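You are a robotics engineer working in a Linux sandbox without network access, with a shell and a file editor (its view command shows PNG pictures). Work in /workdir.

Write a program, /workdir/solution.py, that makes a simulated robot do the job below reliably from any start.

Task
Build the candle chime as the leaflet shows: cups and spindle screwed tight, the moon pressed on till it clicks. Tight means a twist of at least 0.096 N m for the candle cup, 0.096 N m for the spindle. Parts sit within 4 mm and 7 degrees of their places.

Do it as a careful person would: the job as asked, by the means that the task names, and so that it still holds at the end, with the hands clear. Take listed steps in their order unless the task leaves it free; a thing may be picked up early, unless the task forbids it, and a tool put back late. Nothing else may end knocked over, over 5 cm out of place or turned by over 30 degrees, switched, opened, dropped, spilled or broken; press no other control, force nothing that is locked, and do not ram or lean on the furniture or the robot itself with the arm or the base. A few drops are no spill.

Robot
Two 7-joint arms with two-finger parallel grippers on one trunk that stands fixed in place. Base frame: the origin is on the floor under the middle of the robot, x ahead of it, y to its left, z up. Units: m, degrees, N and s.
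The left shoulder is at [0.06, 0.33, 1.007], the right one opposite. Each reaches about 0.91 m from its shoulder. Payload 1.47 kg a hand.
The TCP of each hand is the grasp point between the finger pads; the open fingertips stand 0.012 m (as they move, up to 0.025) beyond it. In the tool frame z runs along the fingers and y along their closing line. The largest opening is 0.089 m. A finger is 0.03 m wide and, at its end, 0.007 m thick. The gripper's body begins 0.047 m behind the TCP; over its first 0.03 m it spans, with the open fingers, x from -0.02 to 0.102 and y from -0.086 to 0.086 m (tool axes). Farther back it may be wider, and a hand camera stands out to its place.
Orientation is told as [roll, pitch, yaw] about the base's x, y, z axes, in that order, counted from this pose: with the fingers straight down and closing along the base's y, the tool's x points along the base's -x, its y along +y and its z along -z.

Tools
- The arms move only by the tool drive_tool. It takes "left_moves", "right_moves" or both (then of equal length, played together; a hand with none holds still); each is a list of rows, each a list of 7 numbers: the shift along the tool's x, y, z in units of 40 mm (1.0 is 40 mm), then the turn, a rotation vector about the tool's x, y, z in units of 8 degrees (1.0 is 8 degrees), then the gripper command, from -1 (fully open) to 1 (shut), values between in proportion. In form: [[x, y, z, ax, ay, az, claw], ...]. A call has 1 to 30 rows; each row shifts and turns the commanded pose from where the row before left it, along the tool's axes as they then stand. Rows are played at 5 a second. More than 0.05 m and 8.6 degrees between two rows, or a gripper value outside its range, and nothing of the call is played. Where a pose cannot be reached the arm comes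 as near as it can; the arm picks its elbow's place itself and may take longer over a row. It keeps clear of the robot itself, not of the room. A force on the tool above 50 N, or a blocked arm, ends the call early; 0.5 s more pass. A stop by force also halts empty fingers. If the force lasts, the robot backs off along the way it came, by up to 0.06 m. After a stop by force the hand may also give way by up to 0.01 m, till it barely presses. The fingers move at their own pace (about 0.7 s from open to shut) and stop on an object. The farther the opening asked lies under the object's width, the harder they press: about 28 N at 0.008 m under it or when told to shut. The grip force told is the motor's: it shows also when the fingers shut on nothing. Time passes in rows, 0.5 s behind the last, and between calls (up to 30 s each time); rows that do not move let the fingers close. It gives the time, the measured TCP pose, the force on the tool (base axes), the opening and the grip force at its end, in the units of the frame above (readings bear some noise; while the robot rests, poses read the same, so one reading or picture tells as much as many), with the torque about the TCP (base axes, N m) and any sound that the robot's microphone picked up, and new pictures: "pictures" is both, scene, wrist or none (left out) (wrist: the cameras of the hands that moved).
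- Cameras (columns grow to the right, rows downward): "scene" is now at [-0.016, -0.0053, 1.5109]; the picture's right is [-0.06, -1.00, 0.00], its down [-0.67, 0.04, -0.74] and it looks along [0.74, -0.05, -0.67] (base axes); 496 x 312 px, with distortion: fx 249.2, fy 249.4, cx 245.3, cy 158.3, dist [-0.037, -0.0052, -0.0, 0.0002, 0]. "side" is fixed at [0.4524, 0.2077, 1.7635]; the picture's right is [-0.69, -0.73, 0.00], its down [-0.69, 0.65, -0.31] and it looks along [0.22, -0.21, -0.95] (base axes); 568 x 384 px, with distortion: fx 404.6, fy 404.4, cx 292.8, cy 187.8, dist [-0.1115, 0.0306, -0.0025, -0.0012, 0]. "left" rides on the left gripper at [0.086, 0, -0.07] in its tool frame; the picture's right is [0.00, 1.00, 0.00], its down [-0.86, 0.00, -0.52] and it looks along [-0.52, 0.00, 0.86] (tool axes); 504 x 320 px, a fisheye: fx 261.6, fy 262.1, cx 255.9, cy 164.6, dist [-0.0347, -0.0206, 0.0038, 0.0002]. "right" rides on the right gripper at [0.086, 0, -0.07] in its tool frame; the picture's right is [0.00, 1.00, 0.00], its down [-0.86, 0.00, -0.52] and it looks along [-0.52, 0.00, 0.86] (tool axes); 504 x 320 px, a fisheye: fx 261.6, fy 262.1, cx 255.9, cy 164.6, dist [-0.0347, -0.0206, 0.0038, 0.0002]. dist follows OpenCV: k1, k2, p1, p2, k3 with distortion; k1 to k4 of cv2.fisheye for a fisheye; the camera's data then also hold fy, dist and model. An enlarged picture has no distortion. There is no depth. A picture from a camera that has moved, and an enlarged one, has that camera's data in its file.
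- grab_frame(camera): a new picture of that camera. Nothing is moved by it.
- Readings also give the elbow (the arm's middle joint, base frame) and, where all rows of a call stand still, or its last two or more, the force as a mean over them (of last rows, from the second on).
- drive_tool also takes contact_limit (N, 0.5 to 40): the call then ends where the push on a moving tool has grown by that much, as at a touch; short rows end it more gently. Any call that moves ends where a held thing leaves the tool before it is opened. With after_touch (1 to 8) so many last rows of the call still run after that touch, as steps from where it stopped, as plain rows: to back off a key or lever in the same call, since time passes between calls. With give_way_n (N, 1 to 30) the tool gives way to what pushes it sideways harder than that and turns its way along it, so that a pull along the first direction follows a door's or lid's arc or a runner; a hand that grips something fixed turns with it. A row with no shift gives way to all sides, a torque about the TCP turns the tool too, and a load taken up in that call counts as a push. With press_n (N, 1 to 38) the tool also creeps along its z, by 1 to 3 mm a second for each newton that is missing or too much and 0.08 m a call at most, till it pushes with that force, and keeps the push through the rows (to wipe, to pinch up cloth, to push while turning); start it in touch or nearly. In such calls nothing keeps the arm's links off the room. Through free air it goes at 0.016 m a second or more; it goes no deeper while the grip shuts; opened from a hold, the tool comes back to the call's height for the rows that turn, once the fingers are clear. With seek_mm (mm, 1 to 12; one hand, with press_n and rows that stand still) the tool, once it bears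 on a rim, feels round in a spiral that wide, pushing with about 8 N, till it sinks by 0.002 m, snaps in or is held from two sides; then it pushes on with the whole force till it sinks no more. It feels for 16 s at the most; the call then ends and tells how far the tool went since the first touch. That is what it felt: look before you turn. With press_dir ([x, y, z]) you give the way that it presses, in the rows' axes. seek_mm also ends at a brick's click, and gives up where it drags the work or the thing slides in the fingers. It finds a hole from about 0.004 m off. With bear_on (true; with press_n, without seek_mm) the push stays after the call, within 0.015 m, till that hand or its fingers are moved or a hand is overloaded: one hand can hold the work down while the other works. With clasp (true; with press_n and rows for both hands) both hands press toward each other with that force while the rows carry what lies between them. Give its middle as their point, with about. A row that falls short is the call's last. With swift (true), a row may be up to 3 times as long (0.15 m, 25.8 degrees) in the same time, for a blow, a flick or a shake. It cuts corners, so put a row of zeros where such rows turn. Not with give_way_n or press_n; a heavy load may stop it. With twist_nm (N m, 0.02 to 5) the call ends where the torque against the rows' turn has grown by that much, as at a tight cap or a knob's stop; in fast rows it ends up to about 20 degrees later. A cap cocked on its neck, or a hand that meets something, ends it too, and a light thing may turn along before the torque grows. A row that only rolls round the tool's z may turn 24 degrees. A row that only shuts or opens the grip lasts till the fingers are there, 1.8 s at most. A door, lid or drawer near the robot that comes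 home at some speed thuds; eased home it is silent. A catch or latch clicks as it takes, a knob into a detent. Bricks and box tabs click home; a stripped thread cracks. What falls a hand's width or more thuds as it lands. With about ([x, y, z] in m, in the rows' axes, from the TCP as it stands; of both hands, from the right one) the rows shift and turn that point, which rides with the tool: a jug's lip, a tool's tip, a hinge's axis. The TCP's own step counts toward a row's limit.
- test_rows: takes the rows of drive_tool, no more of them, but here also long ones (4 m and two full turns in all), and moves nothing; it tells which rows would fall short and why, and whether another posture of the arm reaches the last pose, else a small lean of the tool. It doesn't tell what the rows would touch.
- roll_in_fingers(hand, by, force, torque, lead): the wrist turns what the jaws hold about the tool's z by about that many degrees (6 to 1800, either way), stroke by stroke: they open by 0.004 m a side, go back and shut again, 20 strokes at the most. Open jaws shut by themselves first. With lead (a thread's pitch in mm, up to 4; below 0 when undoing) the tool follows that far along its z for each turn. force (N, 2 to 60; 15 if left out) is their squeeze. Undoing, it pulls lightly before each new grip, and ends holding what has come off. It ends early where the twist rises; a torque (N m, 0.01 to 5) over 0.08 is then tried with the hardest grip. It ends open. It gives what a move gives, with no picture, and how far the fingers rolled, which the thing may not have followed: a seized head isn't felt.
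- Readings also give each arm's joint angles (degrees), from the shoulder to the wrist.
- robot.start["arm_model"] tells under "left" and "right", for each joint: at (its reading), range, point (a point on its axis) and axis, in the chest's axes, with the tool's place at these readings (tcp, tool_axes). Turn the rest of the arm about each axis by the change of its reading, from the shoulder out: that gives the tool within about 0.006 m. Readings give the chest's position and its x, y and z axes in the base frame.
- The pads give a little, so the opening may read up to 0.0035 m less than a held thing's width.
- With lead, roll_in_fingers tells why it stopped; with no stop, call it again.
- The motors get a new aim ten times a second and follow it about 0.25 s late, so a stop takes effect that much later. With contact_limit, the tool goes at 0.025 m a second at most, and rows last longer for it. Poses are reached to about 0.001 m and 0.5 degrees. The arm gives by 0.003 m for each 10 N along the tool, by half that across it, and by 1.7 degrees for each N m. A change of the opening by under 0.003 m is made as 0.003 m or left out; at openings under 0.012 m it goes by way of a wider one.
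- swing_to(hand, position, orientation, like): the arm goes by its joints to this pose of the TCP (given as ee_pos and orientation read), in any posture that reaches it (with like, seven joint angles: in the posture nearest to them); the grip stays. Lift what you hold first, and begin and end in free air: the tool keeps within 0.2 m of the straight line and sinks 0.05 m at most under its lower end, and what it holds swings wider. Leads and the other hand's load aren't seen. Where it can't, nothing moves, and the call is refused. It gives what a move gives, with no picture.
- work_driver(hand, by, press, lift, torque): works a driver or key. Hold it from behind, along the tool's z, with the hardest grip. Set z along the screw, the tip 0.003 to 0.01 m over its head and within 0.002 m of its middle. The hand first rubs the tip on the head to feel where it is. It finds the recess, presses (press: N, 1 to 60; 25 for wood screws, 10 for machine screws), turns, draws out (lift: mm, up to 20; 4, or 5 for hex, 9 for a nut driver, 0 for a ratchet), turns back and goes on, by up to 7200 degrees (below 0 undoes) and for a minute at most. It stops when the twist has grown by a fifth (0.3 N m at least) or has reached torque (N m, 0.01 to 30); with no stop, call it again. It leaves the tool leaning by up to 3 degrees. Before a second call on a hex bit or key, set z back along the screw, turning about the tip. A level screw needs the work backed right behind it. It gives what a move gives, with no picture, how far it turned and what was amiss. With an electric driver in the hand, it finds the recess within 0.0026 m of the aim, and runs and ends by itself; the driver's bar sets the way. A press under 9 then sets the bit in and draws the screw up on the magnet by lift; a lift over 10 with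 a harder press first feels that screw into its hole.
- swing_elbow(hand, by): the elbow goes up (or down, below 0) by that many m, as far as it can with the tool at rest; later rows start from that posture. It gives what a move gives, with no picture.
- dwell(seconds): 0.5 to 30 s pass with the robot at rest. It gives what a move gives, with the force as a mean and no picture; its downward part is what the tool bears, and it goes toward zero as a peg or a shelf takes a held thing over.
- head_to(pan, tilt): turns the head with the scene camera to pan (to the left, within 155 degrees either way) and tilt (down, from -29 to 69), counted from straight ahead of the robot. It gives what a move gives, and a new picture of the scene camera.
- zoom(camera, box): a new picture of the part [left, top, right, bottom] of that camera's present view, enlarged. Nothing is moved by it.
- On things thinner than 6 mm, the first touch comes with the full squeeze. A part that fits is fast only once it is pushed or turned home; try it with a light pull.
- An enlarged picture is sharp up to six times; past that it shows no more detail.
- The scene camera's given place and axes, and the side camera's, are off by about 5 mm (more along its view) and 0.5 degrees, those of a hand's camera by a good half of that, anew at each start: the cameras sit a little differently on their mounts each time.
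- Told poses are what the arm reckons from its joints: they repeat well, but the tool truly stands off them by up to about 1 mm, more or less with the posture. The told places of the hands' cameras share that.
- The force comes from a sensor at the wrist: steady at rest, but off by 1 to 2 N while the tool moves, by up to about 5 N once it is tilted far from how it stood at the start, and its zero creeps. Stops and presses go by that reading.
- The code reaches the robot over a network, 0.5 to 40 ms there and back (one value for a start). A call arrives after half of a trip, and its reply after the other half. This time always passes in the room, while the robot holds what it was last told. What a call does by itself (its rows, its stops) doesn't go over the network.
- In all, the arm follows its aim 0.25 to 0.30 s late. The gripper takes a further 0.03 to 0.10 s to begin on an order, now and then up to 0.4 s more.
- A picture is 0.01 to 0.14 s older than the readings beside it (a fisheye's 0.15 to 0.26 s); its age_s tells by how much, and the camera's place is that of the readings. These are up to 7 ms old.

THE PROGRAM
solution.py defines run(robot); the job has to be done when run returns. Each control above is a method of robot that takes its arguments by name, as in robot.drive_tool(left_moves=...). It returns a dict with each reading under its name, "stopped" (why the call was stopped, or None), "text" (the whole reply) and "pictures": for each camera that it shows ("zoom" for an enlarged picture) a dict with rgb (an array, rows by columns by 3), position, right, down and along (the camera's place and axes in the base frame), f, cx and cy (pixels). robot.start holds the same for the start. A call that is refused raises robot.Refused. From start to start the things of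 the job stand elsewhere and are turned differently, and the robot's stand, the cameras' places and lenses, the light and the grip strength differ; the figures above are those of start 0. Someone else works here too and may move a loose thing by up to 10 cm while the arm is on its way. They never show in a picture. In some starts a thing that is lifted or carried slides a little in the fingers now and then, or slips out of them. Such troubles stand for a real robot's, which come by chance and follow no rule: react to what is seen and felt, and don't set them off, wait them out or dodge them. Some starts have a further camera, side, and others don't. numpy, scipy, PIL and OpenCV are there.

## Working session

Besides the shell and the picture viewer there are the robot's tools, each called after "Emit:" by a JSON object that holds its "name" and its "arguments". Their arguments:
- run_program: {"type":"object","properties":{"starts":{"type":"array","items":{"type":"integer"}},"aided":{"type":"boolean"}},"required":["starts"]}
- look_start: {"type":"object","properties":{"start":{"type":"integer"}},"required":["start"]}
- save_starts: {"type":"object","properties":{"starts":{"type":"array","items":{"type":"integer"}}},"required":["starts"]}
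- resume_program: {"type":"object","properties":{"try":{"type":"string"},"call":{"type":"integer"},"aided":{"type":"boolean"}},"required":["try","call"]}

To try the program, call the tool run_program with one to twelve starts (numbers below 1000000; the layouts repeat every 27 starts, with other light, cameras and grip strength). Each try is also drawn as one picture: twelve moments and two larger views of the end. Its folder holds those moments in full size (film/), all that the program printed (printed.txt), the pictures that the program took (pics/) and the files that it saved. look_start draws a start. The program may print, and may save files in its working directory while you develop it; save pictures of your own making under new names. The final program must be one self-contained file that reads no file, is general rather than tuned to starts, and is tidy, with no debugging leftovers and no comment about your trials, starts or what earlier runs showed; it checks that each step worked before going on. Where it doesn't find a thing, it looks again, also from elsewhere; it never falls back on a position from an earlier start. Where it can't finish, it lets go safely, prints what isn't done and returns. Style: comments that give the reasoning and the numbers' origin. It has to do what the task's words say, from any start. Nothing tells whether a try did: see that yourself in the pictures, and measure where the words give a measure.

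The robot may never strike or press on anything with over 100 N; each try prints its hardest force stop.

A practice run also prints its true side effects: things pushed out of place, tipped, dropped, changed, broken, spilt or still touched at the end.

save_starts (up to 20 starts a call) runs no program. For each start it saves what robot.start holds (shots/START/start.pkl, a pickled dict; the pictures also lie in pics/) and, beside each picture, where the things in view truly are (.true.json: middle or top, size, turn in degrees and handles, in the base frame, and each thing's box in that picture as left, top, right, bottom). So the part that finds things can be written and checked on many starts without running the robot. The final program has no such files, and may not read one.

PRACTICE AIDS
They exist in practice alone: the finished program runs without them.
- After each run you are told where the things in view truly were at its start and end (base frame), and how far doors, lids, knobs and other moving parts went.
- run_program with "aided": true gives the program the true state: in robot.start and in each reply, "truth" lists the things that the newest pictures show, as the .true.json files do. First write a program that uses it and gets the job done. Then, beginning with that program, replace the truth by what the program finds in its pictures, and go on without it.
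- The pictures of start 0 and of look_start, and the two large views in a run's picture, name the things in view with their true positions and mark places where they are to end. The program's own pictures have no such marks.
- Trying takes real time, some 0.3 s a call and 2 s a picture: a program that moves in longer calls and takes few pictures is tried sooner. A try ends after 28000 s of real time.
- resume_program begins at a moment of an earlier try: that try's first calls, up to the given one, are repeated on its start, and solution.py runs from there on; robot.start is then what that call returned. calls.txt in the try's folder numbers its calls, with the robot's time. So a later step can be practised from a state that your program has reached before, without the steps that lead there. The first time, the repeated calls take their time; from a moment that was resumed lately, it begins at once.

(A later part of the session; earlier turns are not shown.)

```bash
cd /workdir; cat src/a_geometry.py src/b_kit.py
```

```text
"""Builds the candle chime of the leaflet with two arms.

The program knows the kit's shapes but no places. It finds every part by
matching its outline to the cameras' pictures, searches a grip that is free
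both where the part lies and where it goes, and measures part and seat together
with both hand cameras just before each joint is made. Joints are made under a
force limit and checked afterwards.

Lengths are in m (shapes in mm), angles in degrees unless said otherwise. Poses
are 4 x 4 matrices in the robot's base frame; most functions take stacks of them.
"""
import itertools
from dataclasses import dataclass
from functools import cached_property

import cv2
import numpy as np
from scipy.sparse.csgraph import dijkstra
from scipy.spatial.transform import Rotation

MM = 0.001
DEG = np.pi / 180
UP = np.array([0.0, 0.0, 1.0])
FORBIDDEN = 10      # a cost from here up marks what must not be done
RANDOM = np.random.default_rng(0)


class Trouble(Exception):
    """A step did not work; the message says what was seen or felt."""


# ------------------------------------------------------------------ geometry

def pose(position=(0, 0, 0), rotation=np.eye(3)):
    position = np.asarray(position, float)
    T = np.zeros(np.broadcast_shapes(position.shape[:-1], rotation.shape[:-2]) + (4, 4))
    T[..., :3, :3], T[..., :3, 3], T[..., 3, 3] = rotation, position, 1
    return T


def vector(x=0, y=0, z=0):
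    return np.stack(np.broadcast_arrays(x, y, z), -1).astype(float)


def spin(rotvec):
    """Rotation matrices of rotation vectors (radians)."""
    return Rotation.from_rotvec(rotvec.reshape(-1, 3)).as_matrix().reshape(rotvec.shape + (3,))


def turn(x=0, y=0, z=0):
    """The pose that turns about the fixed x, y and z axes, in that order."""
    return pose(rotation=spin(vector(z=z) * DEG) @ spin(vector(y=y) * DEG) @ spin(vector(x=x) * DEG))


def move(x=0, y=0, z=0):
    return pose(vector(x, y, z))


def shift(x):
    """The pose of a correction: a translation and a rotation vector."""
    return pose(x[..., :3], spin(x[..., 3:]))


def inverse(T):
    R = np.swapaxes(T[..., :3, :3], -1, -2)
    return pose(-(R @ T[..., :3, 3:])[..., 0], R)


def apply(T, points):
    return points @ np.swapaxes(T[..., :3, :3], -1, -2) + T[..., None, :3, 3]


def dot(a, b):
    return (a * b).sum(-1)


def length(v):
    return np.sqrt(dot(v, v))


def unit(v):
    return v / (length(v)[..., None] + 1e-12)


def angle(a, b):
    return np.arccos(np.clip(dot(unit(a), unit(b)), -1, 1)) / DEG


def angle_about(axis, a, b):
    """The signed angle from a to b, both at right angles to the axis."""
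    return np.arctan2(dot(np.cross(a, b), axis), dot(a, b)) / DEG


def bearing(v):
    return np.arctan2(v[..., 1], v[..., 0]) / DEG


def wrap(degrees, period=360):
    return (degrees + period / 2) % period - period / 2


def rotvec(T):
    return Rotation.from_matrix(T[..., :3, :3]).as_rotvec()


def apart(A, B):
    """Distance and angle between poses."""
    cosine = ((A[..., :3, :3] * B[..., :3, :3]).sum((-1, -2)) - 1) / 2
    return length(A[..., :3, 3] - B[..., :3, 3]), np.arccos(np.clip(cosine, -1, 1)) / DEG


def line(A, B, step, degrees=8.0):
    """Evenly spaced poses from just after A to B."""
    distance, twist = apart(A, B)
    count = max(1, int(np.ceil(max(distance / step, twist / degrees) - 1e-6)))
    t = np.arange(1, count + 1)[:, None] / count
    return pose(A[:3, 3] + t * (B[:3, 3] - A[:3, 3]), A[:3, :3] @ spin(t * rotvec(inverse(A) @ B)))


def thinned(points, cell):
    """One of the points in each cube; the cubes' size may differ from point to point."""
    cell = np.broadcast_to(cell, len(points))
    index = np.floor(points / cell[:, None]).astype(np.int64) @ [1, 1 << 14, 1 << 28]
    return points[np.unique(index + ((cell * 1e4).astype(np.int64) << 44), return_index=True)[1]]


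def grid(*axes):
    return np.stack(np.meshgrid(*axes, indexing="ij"), -1).reshape(-1, len(axes))


def around(middle, half):
    """The middles of the faces of a box."""
    return middle + np.vstack([np.eye(3), -np.eye(3)]) * half


def search(cost, low, high, first=1500, batch=250, rounds=8, keep=25, seeds=()):
    """Minimises cost(rows of parameters, bar) in a box by a small evolution strategy.

    The costs here have many valleys and hard walls, so it starts from random
    samples and then varies the best, at step sizes from coarse to fine. A cost
    need not be worked out exactly once it is known to lie above the bar.
    Gives the best parameters and their cost.
    """
    low, high = np.array(low, float), np.array(high, float)
    best = np.vstack([RANDOM.uniform(low, high, (first, len(low))), *seeds])
    costs = cost(best, np.inf)
    for _ in range(rounds):
        order = np.argsort(costs)[:keep]
        best, costs = best[order], costs[order]
        size = 10 ** RANDOM.uniform(-2.3, -0.5, (batch, 1)) * (RANDOM.random((batch, len(low))) < 0.6)
        parents = best[(RANDOM.random(batch) ** 2 * len(best)).astype(int)]
        trial = np.clip(parents + size * (high - low) * RANDOM.normal(size=size.shape), low, high)
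        best, costs = np.vstack([best, trial]), np.r_[costs, cost(trial, costs[-1])]
    return best[costs.argmin()], costs.min()


# -------------------------------------------------------------------- shapes
# A solid is a "loft": a stack of closed rings with equally many corners, in mm.

def lathe(profile, at=(0, 0), sides=36):
    """A round solid from its (radius, height) profile."""
    a = np.arange(sides) * 2 * np.pi / sides
    return np.array([vector(at[0] + r * np.cos(a), at[1] + r * np.sin(a), z) for r, z in profile])


def prism(profile, at=(0, 0)):
    """A solid with rectangular rings from its (half length, half width, height) profile."""
    corners = np.array([(1, 1), (-1, 1), (-1, -1), (1, -1)])
    return np.array([vector(*(at + corners * (x, y)).T, z) for x, y, z in profile])


def square(profile):
    return prism([(half, half, z) for half, z in profile])


def box(x, y, bottom, top, at=(0, 0)):
    return prism([(0, 0, bottom), (x, y, bottom), (x, y, top), (0, 0, top)], at)


def plate(outline, thickness, middle):
    """A flat solid in the x-z plane whose whole outline is seen from its middle."""
    x, z = np.transpose(outline)
    return np.array([vector(middle[0] + k * (x - middle[0]), side * thickness / 2, middle[1] + k * (z - middle[1]))
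                     for k, side in ((0, -1), (1, -1), (1, 1), (0, 1))])


def turned(loft, **angles):
    return loft @ turn(**angles)[:3, :3].T


class Mesh:
    """Solids as triangles (for hiding), edges (for outlines) and a skin of points (for clearance)."""

    def __init__(self, *lofts):
        self.lofts = lofts
        triangles, edges, skin = [], [], []
        for loft in lofts:
            rings = loft * MM
            ahead = np.roll(rings, -1, 1)
            a, b, c, d = rings[:-1], ahead[:-1], ahead[1:], rings[1:]
            normal = np.cross(c - a, d - b)
            if dot(normal, a + b + c + d - 4 * rings.mean((0, 1))).sum() < 0:
                normal, b, d = -normal, d, b
            normal = unit(normal)
            triangles += [np.stack(corners, 2).reshape(-1, 3, 3) for corners in ((a, b, c), (a, c, d))]
            edges.append(np.stack([rings[1:-1], ahead[1:-1], normal[:-1], normal[1:]], 2).reshape(-1, 4, 3))
            edges.append(np.stack([rings[:-1], rings[1:], np.roll(normal, 1, 1), normal], 2).reshape(-1, 4, 3))
            for p, q, r, s in np.stack([a, b, c, d], 2).reshape(-1, 4, 3):
                u, v = (np.linspace(0, 1, 2 + int(max(length(e), length(f)) / (1.5 * MM)))[:, None]
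                        for e, f in ((q - p, r - s), (s - p, r - q)))
                skin.append(((1 - v[:, None]) * (p + u * (q - p)) + v[:, None] * (s + u * (r - s))).reshape(-1, 3))
        triangles = np.concatenate(triangles)
        self.triangles = triangles[length(np.cross(*np.diff(triangles, axis=1).swapaxes(0, 1))) > 1e-12]
        self.skin = thinned(np.concatenate(skin), 2 * MM)
        self.middle = (self.skin.min(0) + self.skin.max(0)) / 2
        self.radius = length(self.skin - self.middle).max()

        # Every edge between two differently facing faces is cut into pieces of 1 mm at most.
        start, end, left, right = np.concatenate(edges).swapaxes(0, 1)
        pieces = np.ceil(length(end - start) / MM - 1e-6).astype(int) * (dot(left, right) < 0.9999)
        i = np.repeat(np.arange(len(pieces)), pieces)
        self.along = (end - start)[i] / pieces[i, None]
        self.points = start[i] + self.along * (np.arange(len(i)) - (np.cumsum(pieces) - pieces)[i] + 0.5)[:, None]
        self.left, self.right = left[i], right[i]
        self.sharp = dot(self.left, self.right) < np.cos(30 * DEG)

    def edges_from(self, eye):
        """The pieces that show as lines from the eye: the silhouette and sharp edges in front."""
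        left, right = dot(self.left, eye - self.points) > 0, dot(self.right, eye - self.points) > 0
        return np.flatnonzero((left != right) | (self.sharp & left))


# ------------------------------------------------------------------- the kit
# Sizes are in mm, measured on close pictures of the parts. A part's frame has
# its origin in the middle of its underside and z up, as it sits in the chime.

@dataclass(frozen=True)
class Grip:
    """A stretch of a part, along z, that the pads may close on (mm)."""
    low: float
    high: float
    width: float
    flat: bool = False      # two faces across the part's y; else a round stretch
    at: float = 0           # where a round stretch's axis lies along the part's x

    def points(self, mesh):
        """Where the pads can bear, seen along their closing line."""
        if not self.flat:
            return vector(self.at, 0, np.linspace(self.low, self.high, 40)) * MM
        x, y, z = mesh.skin.T / MM
        return mesh.skin[(abs(y - self.width / 2) < 0.3) & (z >= self.low) & (z <= self.high)] * (1, 0, 1)


@dataclass(eq=False)
class Kind:
    name: str
    colour: str
    mesh: Mesh
    period: float = 0       # it looks the same after this turn about z; 0 if round
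    grips: tuple = ()       # a thread is tightened by the first
    depth: float = 0        # mm from first meeting its seat to sitting home
    short: float = 0        # mm of that which a thread or a catch holds back
    play: tuple = ()        # of the joint: mm sideways, degrees of tilt, degrees of spin
    lies: tuple = ()        # other ways to rest on a table: (spin, tilt) pairs
    holder: Mesh = None     # what it first stands on or in, in the part's frame
    raised: float = 0       # mm that this holder keeps it over the mat
    sunk: float = 0         # mm that it must rise to be out of this holder


def base_mesh():
    rounded = [(82 + 2 * np.cos(a), 6 + 2 * np.sin(a)) for a in np.linspace(0, np.pi / 2, 5)]
    studs = [lathe([(2.6, 8), (2.6, 15), (2, 16), (0, 16)], at, 18) for at in STUDS]
    socket = square([(13, 8), (13, 29), (12, 30), (7.85, 30), (6.35, 28.5), (6.35, 8), (0, 8)])
    return Mesh(lathe([(0, 0), (83, 0), (84, 1), *rounded, (0, 8)], sides=120), socket, *studs)


def column_mesh():
    rings = [corner for z in (30, 36, 101.5, 107.5) for corner in ((7.5, z - 2), (8.2, z), (7.5, z + 2))]
    return Mesh(square([(0, 0), (6, 0), (6, 24), (0, 24)]),
                lathe([(0, 24), (7.5, 24), *rings, (7.5, 113.6), (11, 116.6), (11, 119.6), (0, 119.6)]),
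                square([(5, 119.6), (5, 122.7), (4, 124), (0, 124)]),
                lathe([(2.8, 124), (2.8, 133.8), (2.2, 135), (0, 135)], sides=18))


def bar_mesh():
    posts = [lathe([(5, 4.5), (5, 22), (1.9, 22), (1.9, 31.6), (0.6, 34), (0, 34)], (x, 0), 24) for x in (-52, 52)]
    return Mesh(prism([(5.3, 5.3, 0), (62, 10, 0), (62, 10, 4.5), (5.3, 5.3, 4.5), (5.3, 5.3, 0)]), *posts)


def carrier_mesh():
    eye = lathe([(2.2, 0), (6.5, 0), (6.5, 10), (3.3, 10), (2.2, 8.8), (2.2, 0)], (78, 0), 24)
    spokes = [turned(solid, z=a) for a in EYES for solid in (eye, box(32.5, 4, 0, 2, (39.5, 0)))]
    return Mesh(lathe([(2.65, 0), (8, 0), (8, 16), (2.65, 16), (2.65, 0)]), *spokes)


def striker_mesh():
    a, r = np.arange(10) * 36 * DEG, np.tile([15, 7.3], 5)
    return Mesh(lathe([(0, 0), (1.75, 0), (1.75, 63), (6, 63), (6, 66), (1.75, 66), (1.75, 75), (0, 75)], sides=24),
                plate(np.c_[r * np.sin(a), 80.6 + r * np.cos(a)], 2, (0, 80.6)))


def vane_mesh():
    blade = plate([(7, -2.1), (50, -11.1), (54, -7.9), (54, 7.9), (50, 11.1), (7, 2.1)], 1, (30, 0))
    blades = [turned(turned(blade, x=112) + (0, 0, 5.5), z=a) for a in range(0, 360, 45)]
    return Mesh(lathe([(2.65, 0), (8, 0), (8, 21), (2.65, 21), (2.65, 0)]), *blades)


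def moon_mesh():
    # The crescent is a disc less a smaller one; its opening faces 30 degrees over +x.
    back, hollow = (np.exp(1j * DEG * np.linspace(30 + horn, 390 - horn, 25)) for horn in (42, 60))
    back, hollow = 28j + 14 * back, 28j + 4.8 * np.exp(30j * DEG) + 10.15 * hollow
    crescent = np.stack([vector(rim.real, y, rim.imag)
                         for rim, y in ((back, -1.15), (back, 1.15), (hollow, 1.15), (hollow, -1.15))], 1)
    return Mesh(lathe([(0, 10), (2.5, 10), (2.5, 1), (3.4, 0), (7, 0), (7, 12.1), (2, 15), (0, 15)]), crescent)


STUDS = np.array([(1, 1), (1, -1), (-1, 1), (-1, -1)]) * 60 / np.sqrt(2)
EYES = (90, 210, 330)
PEG = Mesh(lathe([(0, -12), (7, -12), (7, 0), (0, 0)]))

BASE = Kind("base", "brass", base_mesh(), period=90)
CUP = Kind("cup", "brass",
           Mesh(lathe([(0, 9), (2.7, 9), (2.7, 1), (3.7, 0), (9.5, 0), (9.5, 9.5), (14.5, 11.5), (14.5, 13),
                       (10.55, 13), (10.55, 31), (7.9, 31), (6.65, 29.6), (6.65, 13), (0, 13)])),
           grips=(Grip(14, 31, 21),), depth=8, short=3, play=(0.2, 0.5, 0),
           lies=((0, 102.5), (0, 180)))
COLUMN = Kind("column", "brass", column_mesh(), period=90,
              grips=(Grip(40, 98, 15),), depth=22, play=(0.2, 0.6, 1.5), lies=((0, 87.6),),
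              holder=Mesh(square([(0, -2), (17, -2), (17, 17), (7, 17), (7, 0), (0, 0)])), raised=2, sunk=17)
BAR = Kind("bell bar", "brass", bar_mesh(), period=180,
           grips=(Grip(0, 4.5, 20, flat=True), Grip(5.5, 22, 10, at=52), Grip(5.5, 22, 10, at=-52)),
           depth=15.4, play=(0.3, 0.5, 2), lies=((0, 90), (0, 163)),
           holder=Mesh(*[box(4, 15, -10, 0, (x, 0)) for x in (-40, 40)]), raised=10)
SPINDLE = Kind("spindle", "brass",
               Mesh(lathe([(0, 12), (2.9, 12), (2.9, 1), (3.9, 0), (12, 0), (12, 15), (4.85, 19), (4.85, 72),
                           (2.43, 72), (2.43, 119.6), (0.8, 122), (0, 122)])),
               grips=(Grip(0, 15, 24), Grip(21, 72, 9.7)), depth=10.9, short=3,
               play=(0.2, 0.3, 0), lies=((0, 95.2),))
CANDLE = Kind("candle", "other",
              Mesh(lathe([(0, 0), (6.15, 0), (6.15, 88), (2, 95), (0.5, 95), (0.5, 100), (0, 100)])),
              grips=(Grip(0, 88, 12.3),), depth=18, play=(0.4, 2, 0), lies=((0, 90),), raised=2, sunk=17)
BELL = Kind("bell", "silver",
            Mesh(lathe([(0, 15), (8, 14.5), (16, 8), (16.5, 0), (17.8, 0), (17.8, 5.85), (17.36, 10.1),
                        (14.6, 13.5), (8.26, 16.4), (2.5, 16.9), (2.5, 15.2), (0, 15.2)])),
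            grips=(Grip(0, 9, 35.5),), depth=27.2, play=(0.5, 2, 0), lies=((0, 20), (0, 180)))
CARRIER = Kind("star carrier", "brass", carrier_mesh(), period=120,
               grips=(Grip(2, 16, 16),), depth=50, play=(0.2, 0.8, 10), lies=((0, 180),),
               holder=PEG, raised=12, sunk=16)
STRIKER = Kind("striker", "silver", striker_mesh(), period=180,
               grips=(Grip(70, 96, 2, flat=True), Grip(0, 62, 3.5)), depth=63, play=(0.4, 1.5, 10),
               lies=((0, 86),), raised=4, sunk=63)
VANE = Kind("vane wheel", "brass", vane_mesh(), period=45,
            grips=(Grip(7, 21, 16),), depth=34, play=(0.2, 0.8, 10), lies=((0, 165),),
            holder=PEG, raised=12, sunk=21)
MOON = Kind("moon", "silver", moon_mesh(), period=360,
            grips=(Grip(0, 12, 14), Grip(17, 42, 2.3, flat=True)), depth=10, short=4, play=(0.2, 1, 10), lies=((15, 95.7), (165, 95.7)))

# Candles and strikers first stand in rows in wooden stands: kind and place along the stand.
RACK = Kind("candle rack", "wood", Mesh(box(91, 16, 0, 19)), period=180)
BLOCK = Kind("striker block", "wood", Mesh(prism([(0, 0, 0), (72, 12, 0), (72, 12, 66), (71, 11, 67), (0, 0, 67)])),
             period=180)
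SLOTS = {BLOCK: (STRIKER, (-60, 0, 60)), RACK: (CANDLE, (-75, -25, 25, 75))}

# How many there are of each; in the order of the search, large before small, since a small part fits into a large one.
COUNTS = {VANE: 1, CARRIER: 1, BAR: 1, COLUMN: 1, SPINDLE: 1, CANDLE: 4, STRIKER: 3, CUP: 4, BELL: 2, MOON: 1}

# The kit lies on a board with a green mat; the tray's origin is in the middle of the mat's top.
MAT_HEIGHT, TRAY_HALF = 9 * MM, np.array([164, 379]) * MM
TRAY = Kind("tray", "mat", Mesh(prism([(164, 379, -9), (164, 379, -1), (158, 373, -1), (158, 373, 0), (156, 371, 0)])))
PLATE = (84 * MM, 8 * MM)   # the base plate's radius and height
```

```bash
cd /workdir; cat src/c_vision.py
```

```text
# -------------------------------------------------------------------- vision

# Steps in colour are taken as a share of the brightness, so that an edge is as strong in the shade as in the light.
DARK = 25           # added to all levels, or the grain in black would count as edges
SPREAD = {"mat": 0.04, "table": 0.04, "wood": 0.05, "silver": 0.06, "brass": 0.12}     # of each colour's chroma
FAINT_EDGE = 0.04   # the share per pixel at which an edge counts half: four times the grain


class Link:
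    """A rigid transform: its nominal value and a correction that pictures can find."""

    def __init__(self, nominal):
        self.nominal, self.correction = nominal, np.zeros(6)

    @property
    def pose(self):
        return self.nominal @ shift(self.correction)

    def accept(self):
        """Takes the corrected value as the nominal one."""
        self.nominal, self.correction = self.pose, np.zeros(6)


def leeway(mm=0, degrees=0):
    """How uncertain a link is along and about its three axes."""
    return np.r_[np.broadcast_to(mm, 3) * MM, np.broadcast_to(degrees, 3) * DEG]


class Chain:
    """Something placed by links in series, which it may share with other things."""

    def pose_with(self, changes):
        T = np.eye(4)
        for link in self.links:
            T = T @ link.nominal @ shift(link.correction + changes.get(link, 0))
        return T

    @property
    def pose(self):
        return self.pose_with({})

    def twists(self, link):
        """How the link's six corrections move the world: columns of (velocity at the origin, rotation)."""
        T = np.eye(4)
        for each in self.links[:self.links.index(link)]:
            T = T @ each.pose
        R, pivot = (T @ link.nominal)[:3, :3], (T @ link.pose)[:3, 3]
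        return np.block([[R, np.cross(pivot, R.T).T], [np.zeros((3, 3)), R]])


class Thing(Chain):
    def __init__(self, kind, links, mesh=None):
        self.kind, self.links, self.mesh = kind, links, mesh or kind.mesh
        self.stand = None       # the wooden holder that it is still in or on

    @property
    def middle(self):
        return apply(self.pose, self.mesh.middle[None])[0]

    @property
    def skin(self):
        return apply(self.pose, self.mesh.skin)

    @property
    def triangles(self):
        return apply(self.pose, self.mesh.triangles)


def camera_pose(picture):
    axes = np.c_[picture["right"], picture["down"], picture["along"]]
    return pose(picture["position"], Rotation.from_matrix(axes).as_matrix())


def sample(image, pixels):
    """The image's values at the pixels; zero outside it."""
    # OpenCV takes a table of pixels with under 32767 rows and columns.
    count = pixels.size // 2
    table = np.resize(pixels.astype(np.float32), (count // 256 + 1, 256, 2))
    values = cv2.remap(image, table, None, cv2.INTER_LINEAR).reshape((-1,) + image.shape[2:])
    return values[:count].reshape(pixels.shape[:-1] + image.shape[2:])


class View(Chain):
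    """An enlarged (so undistorted) picture. Its links: where the hand or head stood, then those of the camera."""

    def __init__(self, picture, links, screens, palette):
        self.links, self.palette = links, palette
        self.rgb, self.f, self.centre = picture["rgb"], picture["f"], np.array([picture["cx"], picture["cy"]])
        self.image = cv2.GaussianBlur(self.rgb.astype(np.float32) + DARK, (0, 0), 1.0)
        self.free, self.fields = np.ones(self.rgb.shape[:2], np.float32), {}
        self.update()
        self.screens = screens[length(screens.mean(1) - self.eye) > 0.04]   # the hands, but not this camera's housing

    def update(self):
        T = self.pose
        self.eye, self.axes = T[:3, 3], T[:3, :3]

    def pixels(self, points):
        q = (points - self.eye) @ self.axes
        return q[..., :2] / np.maximum(q[..., 2:], MM) * self.f + self.centre

    def rays(self, pixels):
        return np.c_[(pixels - self.centre) / self.f, np.ones(len(pixels))] @ self.axes.T

    def shows(self, pixels, border=3):
        return ((pixels > border) & (pixels < np.array(self.rgb.shape[1::-1]) - 1 - border)).all(-1)

    def hidden(self, points, triangles):
        """Which points lie behind a triangle, by more than the 0.6 mm that a surface hides its own outline."""
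        rays, corners = unit(points - self.eye), triangles - self.eye
        normals = np.cross(corners[:, 1] - corners[:, 0], corners[:, 2] - corners[:, 0])
        offsets = dot(normals, corners[:, 0])
        seen, spots = self.pixels(triangles), self.pixels(points)
        use = (offsets < 0) & (seen.max(1) >= spots.min(0)).all(1) & (seen.min(1) <= spots.max(0)).all(1)
        corners, normals, offsets = corners[use], normals[use], offsets[use]
        within = np.ones((len(rays), len(corners)), bool)
        for k in range(3):
            within &= rays @ unit(np.cross(corners[:, k], corners[:, k - 1])).T > -1e-7
        i, j = np.nonzero(within)
        slope = np.minimum(dot(rays[i], normals[j]), -1e-15)
        behind = length(points[i] - self.eye) - offsets[j] / slope
        covered = (behind > 0.6 * MM) & (behind * -slope > 0.05 * MM * length(normals[j]))
        return np.isin(np.arange(len(rays)), i[covered])

    def outline(self, mesh, T, screens, most):
        """Indices of edge pieces that this view should show, evenly spread over the picture."""
        i = mesh.edges_from(apply(inverse(T), self.eye[None])[0])
        points = apply(T, mesh.points[i])
        pixels = self.pixels(points)
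        run = np.cumsum(length(self.pixels(points + mesh.along[i] @ T[:3, :3].T) - pixels) * self.shows(pixels))
        if len(run) == 0 or run[-1] < 10:
            return i[:0]
        k = np.unique(np.searchsorted(run, np.arange(1, run[-1], max(2, run[-1] / most))))
        return i[k] if screens is None else i[k[~self.hidden(points[k], screens)]]

    def screens_of(self, things):
        return np.concatenate([self.screens, *(thing.triangles for thing in things)])

    @cached_property
    def chroma(self):
        """Log of red over green and of green over blue: the same in light and shade, and shifted as one by a cast."""
        return -np.diff(np.log(self.image), axis=2)

    @cached_property
    def paint(self):
        """For each colour of the palette, and for "other", how likely each pixel is of it."""
        fits = {name: np.exp(-0.5 * (length(self.chroma - colour) / SPREAD[name]) ** 2) for name, colour in self.palette.items()}
        fits["other"] = np.full(self.free.shape, 0.01)
        return {name: (fit / sum(fits.values())).astype(np.float32) for name, fit in fits.items()}

    def painted(self, colour, points):
        """How likely the picture shows the colour at the points; where it shows them not, an even guess."""
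        pixels = self.pixels(points)
        return 0.4 + sample(self.free, pixels) * (sample(self.paint[colour], pixels) - 0.4)

    @cached_property
    def edges(self):
        """The picture's edges as thin lines, with their direction as a doubled angle."""
        dx, dy = (cv2.Sobel(self.image, cv2.CV_32F, *d, scale=1 / 8) / self.image for d in ((1, 0), (0, 1)))
        doubled = ((dx + 1j * dy) ** 2).sum(2)
        strength, across = np.abs(doubled), np.exp(0.5j * np.angle(doubled))
        here, step = np.indices(strength.shape)[::-1].transpose(1, 2, 0), np.dstack([across.real, across.imag])
        ridge = (strength >= sample(strength, here + step)) & (strength > sample(strength, here - step))
        return np.dstack([doubled.real, doubled.imag]) * (ridge / (strength + FAINT_EDGE ** 2))[..., None]

    def field(self, blur):
        """The unexplained edges, spread by the blur, and where the picture is still unexplained."""
        if blur not in self.fields:
            spread = cv2.GaussianBlur(self.edges * self.free[..., None], (0, 0), blur) * blur * 2.5
            self.fields[blur] = np.dstack([spread, self.free]).astype(np.float32)
        return self.fields[blur]

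    def explain(self, triangles):
        """Blanks these triangles, and 3 pixels round them for the blur of their edges."""
        covered = np.zeros(self.free.shape, np.uint8)
        for corners in self.pixels(triangles[((triangles - self.eye) @ self.axes[:, 2] > 0.01).all(1)]):
            cv2.fillConvexPoly(covered, np.rint(corners).astype(np.int32), 1)
        self.free, self.fields = self.free * (1 - cv2.dilate(covered, np.ones((7, 7), np.uint8))), {}

    def agreement(self, mesh, pieces, T, blur):
        """Per piece, how well the picture has an edge there that runs its way.

        That is 1 at best and about 0 on clutter; a piece that is out of sight counts a little over clutter.
        """
        pixels = self.pixels(apply(T, mesh.points[pieces]))
        x, y = np.moveaxis(unit(self.pixels(apply(T, mesh.points[pieces] + mesh.along[pieces])) - pixels), -1, 0)
        found = sample(self.field(blur), pixels)
        return np.clip((y * y - x * x) * found[..., 0] - 2 * x * y * found[..., 1], -0.3, 1) + 0.1 * (1 - found[..., 2])

    def edges_across(self, pixels, normals, reach):
        """Along each normal: the places of the steps in colour, and their strengths from 0 to 1."""
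        k = np.arange(-reach - 2, reach + 3)
        path, along = pixels[:, None] + normals[:, None] * k[:, None], normals[:, None] @ [[0, -1], [1, 0]]
        colour = sum(sample(self.image, path + side * along) for side in (-2, 0, 2)) / 3
        # A step and its two neighbours are divided by the same brightness, lest the peak slide to the dark side.
        change, level = (colour[:, 2:] - colour[:, :-2]) / 2, np.maximum(colour[:, 2:-2], DARK)
        before, at, after = (length(step / level) for step in (change[:, :-2], change[:, 1:-1], change[:, 2:]))
        peak = (at > before) & (at >= after) & self.shows(path[:, 2:-2], 4)
        places = k[2:-2] + peak * (before - after) / np.minimum(2 * (before - 2 * at + after), -1e-9)
        return places, peak * at ** 2 / (at ** 2 + FAINT_EDGE ** 2)


class Camera(Chain):
    def __init__(self, robot, name, stand):
        self.robot, self.name, self.lens = robot, name, robot.start["pictures"][name]
        # The error of the mount comes first, so that it turns about the TCP.
        self.mount, self.palette = Link(np.eye(4)), {}
        self.links = [self.mount, Link(inverse(stand) @ camera_pose(self.lens))]

    def shoot(self, stand, points, screens):
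        """An enlarged picture that takes in the points. The lens's distortion is small enough for a margin to cover."""
        q = apply(inverse(stand.pose @ self.pose), points)
        off_axis = np.minimum(angle(q, UP), 80) * DEG
        radius = self.lens["f"] * (off_axis if self.lens.get("model") == "fisheye" else np.tan(off_axis))
        pixels = unit(q[:, :2]) * radius[:, None] + (self.lens["cx"], self.lens["cy"])
        size = np.array(self.lens["rgb"].shape[1::-1])
        # A box under a sixth of the picture shows no more detail.
        half = np.clip(np.ptp(pixels, axis=0) / 2 + 5, size / 12, size / 2)
        middle = np.clip((pixels.min(0) + pixels.max(0)) / 2, half, size - half)
        reply = self.robot.zoom(camera=self.name, box=np.rint(np.r_[middle - half, middle + half]).astype(int).tolist())
        return View(reply["pictures"]["zoom"], [stand, *self.links], screens, self.palette)


def scan(thing, views, ranges, around=()):
    """Searches the links, within their ranges, for where the thing's outline meets the most edges.

    Gives the blur used, in pixels: the result is good to about that.
    """
    links, span = list(ranges), np.concatenate(list(ranges.values()))
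    outlines = [(view, view.outline(thing.mesh, thing.pose, view.screens_of([thing, *around]), 150)) for view in views]
    outlines = [(view, pieces) for view, pieces in outlines if len(pieces)]
    if not outlines:
        return 1
    # About eight blurs to the range, so that the first random samples can't all miss the peak.
    reach = max(span.reshape(-1, 6)[:, :3].max(), span.reshape(-1, 6)[:, 3:].max() * thing.mesh.radius)
    blurs = [int(np.clip(reach * view.f / length(thing.middle - view.eye) / 8, 2, 8)) for view, _ in outlines]

    def cost(rows, _):
        T = thing.pose_with(dict(zip(links, np.split(rows * span, len(links), axis=1))))
        scores = [view.agreement(thing.mesh, pieces, T, blur) for (view, pieces), blur in zip(outlines, blurs)]
        return 0.02 * dot(rows, rows * (span > 0)) - np.hstack(scores).mean(1)

    best, _ = search(cost, -np.ones(len(span)), np.ones(len(span)), seeds=[np.zeros(len(span))])
    for link, change in zip(links, np.split(best * span, len(links))):
        link.correction = link.correction + change
    return max(blurs)


def scan_spin(thing, views, span, around=()):
    """Tries the thing at steps of spin about its own z. Each needs its own outline, unlike small shifts."""
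    link, step = thing.links[-1], min(5, 1.5 * MM / thing.mesh.radius / DEG * 2)
    start, spins, scores = link.pose, np.arange(-span, span + step / 2, step), []
    for degrees in spins:
        link.nominal, link.correction = start @ turn(z=degrees), np.zeros(6)
        found = [view.agreement(thing.mesh, view.outline(thing.mesh, thing.pose, view.screens_of([thing, *around]), 400),
                                thing.pose, 3) for view in views if view.shows(view.pixels(thing.middle), -200)]
        scores.append(np.concatenate([[0], *found]).mean())
    link.nominal = start @ turn(z=spins[np.argmax(scores)])


def adjust(things, views, leeways, width=4, around=()):
    """Corrects the links named in leeways so that the things' outlines lie on the pictures' edges.

    Each outline point is drawn to the edges across it, the nearer the more; the
    width of that pull shrinks from the given one to a pixel, so that shadows and
    reflections close by drop out. A leeway is a standard deviation about the
    link's nominal value. Gives, for each thing, the share of its outline that
    then lies on an edge, and the number of outline points.
    """
    links, sigma = list(leeways), np.concatenate(list(leeways.values()))
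    while True:
        rows, places, strengths, owners = [], [], [], []
        for view in views:
            screens = view.screens_of([*things, *around])
            for number, thing in enumerate(things):
                T = thing.pose
                pieces = view.outline(thing.mesh, T, screens, 500)
                if not len(pieces):
                    continue
                points = apply(T, thing.mesh.points[pieces])
                pixels = view.pixels(points)
                normals = unit(view.pixels(points + thing.mesh.along[pieces] @ T[:3, :3].T) - pixels) @ [[0, 1], [-1, 0]]
                # Pixels along the normal for each metre that the point moves, then for each twist.
                pull = np.c_[normals * view.f, -dot(normals, pixels - view.centre)] @ view.axes.T
                pull /= ((points - view.eye) @ view.axes[:, 2])[:, None]
                pull = np.c_[pull, np.cross(points, pull)]
                rows.append(np.hstack([pull @ thing.twists(link) if link in thing.links else
                                       -pull @ view.twists(link) if link in view.links else 0 * pull for link in links]))
                place, strength = view.edges_across(pixels, normals, int(2.5 * width) + 2)
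                places.append(place), strengths.append(strength), owners.append(np.full(len(pieces), number))
        if not rows:
            return [(0, 0)] * len(things)
        J, places, strengths, owners = np.vstack(rows) * sigma, *map(np.concatenate, (places, strengths, owners))
        before = np.concatenate([link.correction for link in links]) / np.where(sigma > 0, sigma, np.inf)
        change = np.zeros(len(sigma))
        for w in np.repeat(np.maximum([width, 0.7 * width, 0.5 * width], 0.8), 3):
            miss = places - (J @ change)[:, None]
            weight = strengths * np.exp(-0.5 * (miss / w) ** 2)
            weight /= (weight.sum(1, keepdims=True) + 0.15) * (2 * w) ** 2
            change += np.linalg.solve((J.T * weight.sum(1)) @ J + np.eye(len(sigma)),
                                      J.T @ dot(weight, miss) - before - change)
        for link, step in zip(links, np.split(change * sigma, len(links))):
            link.correction = link.correction + step
        for view in views:
            view.update()
        if width <= 1.5:
            met = (strengths * np.exp(-0.5 * ((places - (J @ change)[:, None]) / 1.5) ** 2)).max(1)
            return [(met[owners == n].sum() / max(1, (owners == n).sum()), (owners == n).sum()) for n in range(len(things))]
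        width = max(1.5, width / 2)


def locate(thing, views, span, around=()):
    """Finds the thing within a span of its last link, keeps what it found, and gives the share of outline seen."""
    link = thing.links[-1]
    blur = scan(thing, views, {link: span}, around)
    link.accept()
    share, _ = adjust([thing], views, {link: span / 2}, 1.5 * blur, around)[0]
    link.accept()
    return share


# ------------------------------------------------------------------- finding

# In pictures from afar a part has a likeness of 0.15 to 0.6, by what hides it; the best false match about 0.1.
LIKELY, SURE = 0.1, 0.3


def rests(kind):
    """The ways that the kind rests on level ground: its pose, and the turn after which that looks the same."""
    if kind.holder:
        yield move(z=kind.raised * MM), kind.period
    for spun, tilt in ((0, 0), *kind.lies):
        T = turn(x=tilt) @ turn(z=spun)
        x, y, _ = apply(T, kind.mesh.middle[None])[0] * (tilt > 0)
        yield move(-x, -y, -apply(T, kind.mesh.skin)[:, 2].min()) @ T, 360 if tilt % 180 else kind.period


def slack(thing, mm):
    """A leeway in which no point of the thing moves by much more than so many mm."""
    degrees = min(15, mm * MM / thing.mesh.radius / DEG)
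    return leeway(mm, (degrees, degrees, degrees * (thing.kind.period > 0)))


def likeness(kind, T, views, blur=1, around=None):
    """For a stack of nearby poses: the share of outline on edges, times the share of skin in the right colour.

    Given the things around, only what they and the thing itself leave in sight counts; else it is a quick guess.
    """
    mesh, middle, edges, colours = kind.mesh, T[len(T) // 2], [], []
    for view in views:
        skin, screens = mesh.skin[::len(mesh.skin) // (30 if around is None else 200) + 1], None
        if around is not None:
            screens = np.concatenate([view.screens_of(around), apply(middle, mesh.triangles)])
            skin = skin[~view.hidden(apply(middle, skin), screens)]
        pieces = view.outline(mesh, middle, screens, 40 if around is None else 200)
        if len(pieces) and len(skin):
            edges.append(view.agreement(mesh, pieces, T, blur).mean(1))
            colours.append(view.painted(kind.colour, apply(T, skin)).mean(1))
    # What few views show is less sure.
    return np.sum(edges, 0) * np.sum(colours, 0) / (len(edges) + 0.3) ** 2 + np.zeros(len(T))


def seek(kind, views, spots, around):
    """The likeliest thing of this kind that rests on one of the spots and is still unexplained; None if none is likely."""
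    tints = [cv2.GaussianBlur(view.paint[kind.colour] * view.free, (0, 0), 5) for view in views]
    best, most = None, LIKELY
    for rest, period in rests(kind):
        # Only where the views show its colour round its middle is it worth trying each turn.
        middles = spots + (rest @ (0, 0, kind.mesh.middle[2], 1))[2] * UP
        tint = sum(sample(image, view.pixels(middles)) for view, image in zip(views, tints))
        tint /= sum(sample(view.free, view.pixels(middles)) for view in views) + 0.5
        some, found = spots[tint > max(0.12, np.sort(tint)[-1500])], []
        # Within a tile the outline is much the same from spot to spot.
        tiles = np.floor(some[:, :2] / 0.08) @ (1, 100)
        yaws = np.arange(0, max(period, 1), min(20, 6 * MM / kind.mesh.radius / DEG))
        for tile in np.unique(tiles):
            poses = pose(some[tiles == tile]) @ turn(z=yaws[:, None]) @ rest
            watching = [view for view in views if view.shows(view.pixels(poses[0, 0, :3, 3]), -50)]
            scores = np.array([likeness(kind, T, watching, 3) for T in poses])
            found.append((scores.max(), poses.reshape(-1, 4, 4)[scores.argmax()]))
        for _, T in sorted(found, key=lambda each: -each[0])[:4]:
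            thing = Thing(kind, [Link(T)])
            locate(thing, views, slack(thing, 4), around)
            score = likeness(kind, thing.pose[None], views, around=around)[0] * (0.8 if rest[2, 2] < -0.9 else 1)
            if score > most:
                best, most = thing, score
        if most > SURE:
            break
    if best: best.score = most
    return best
```

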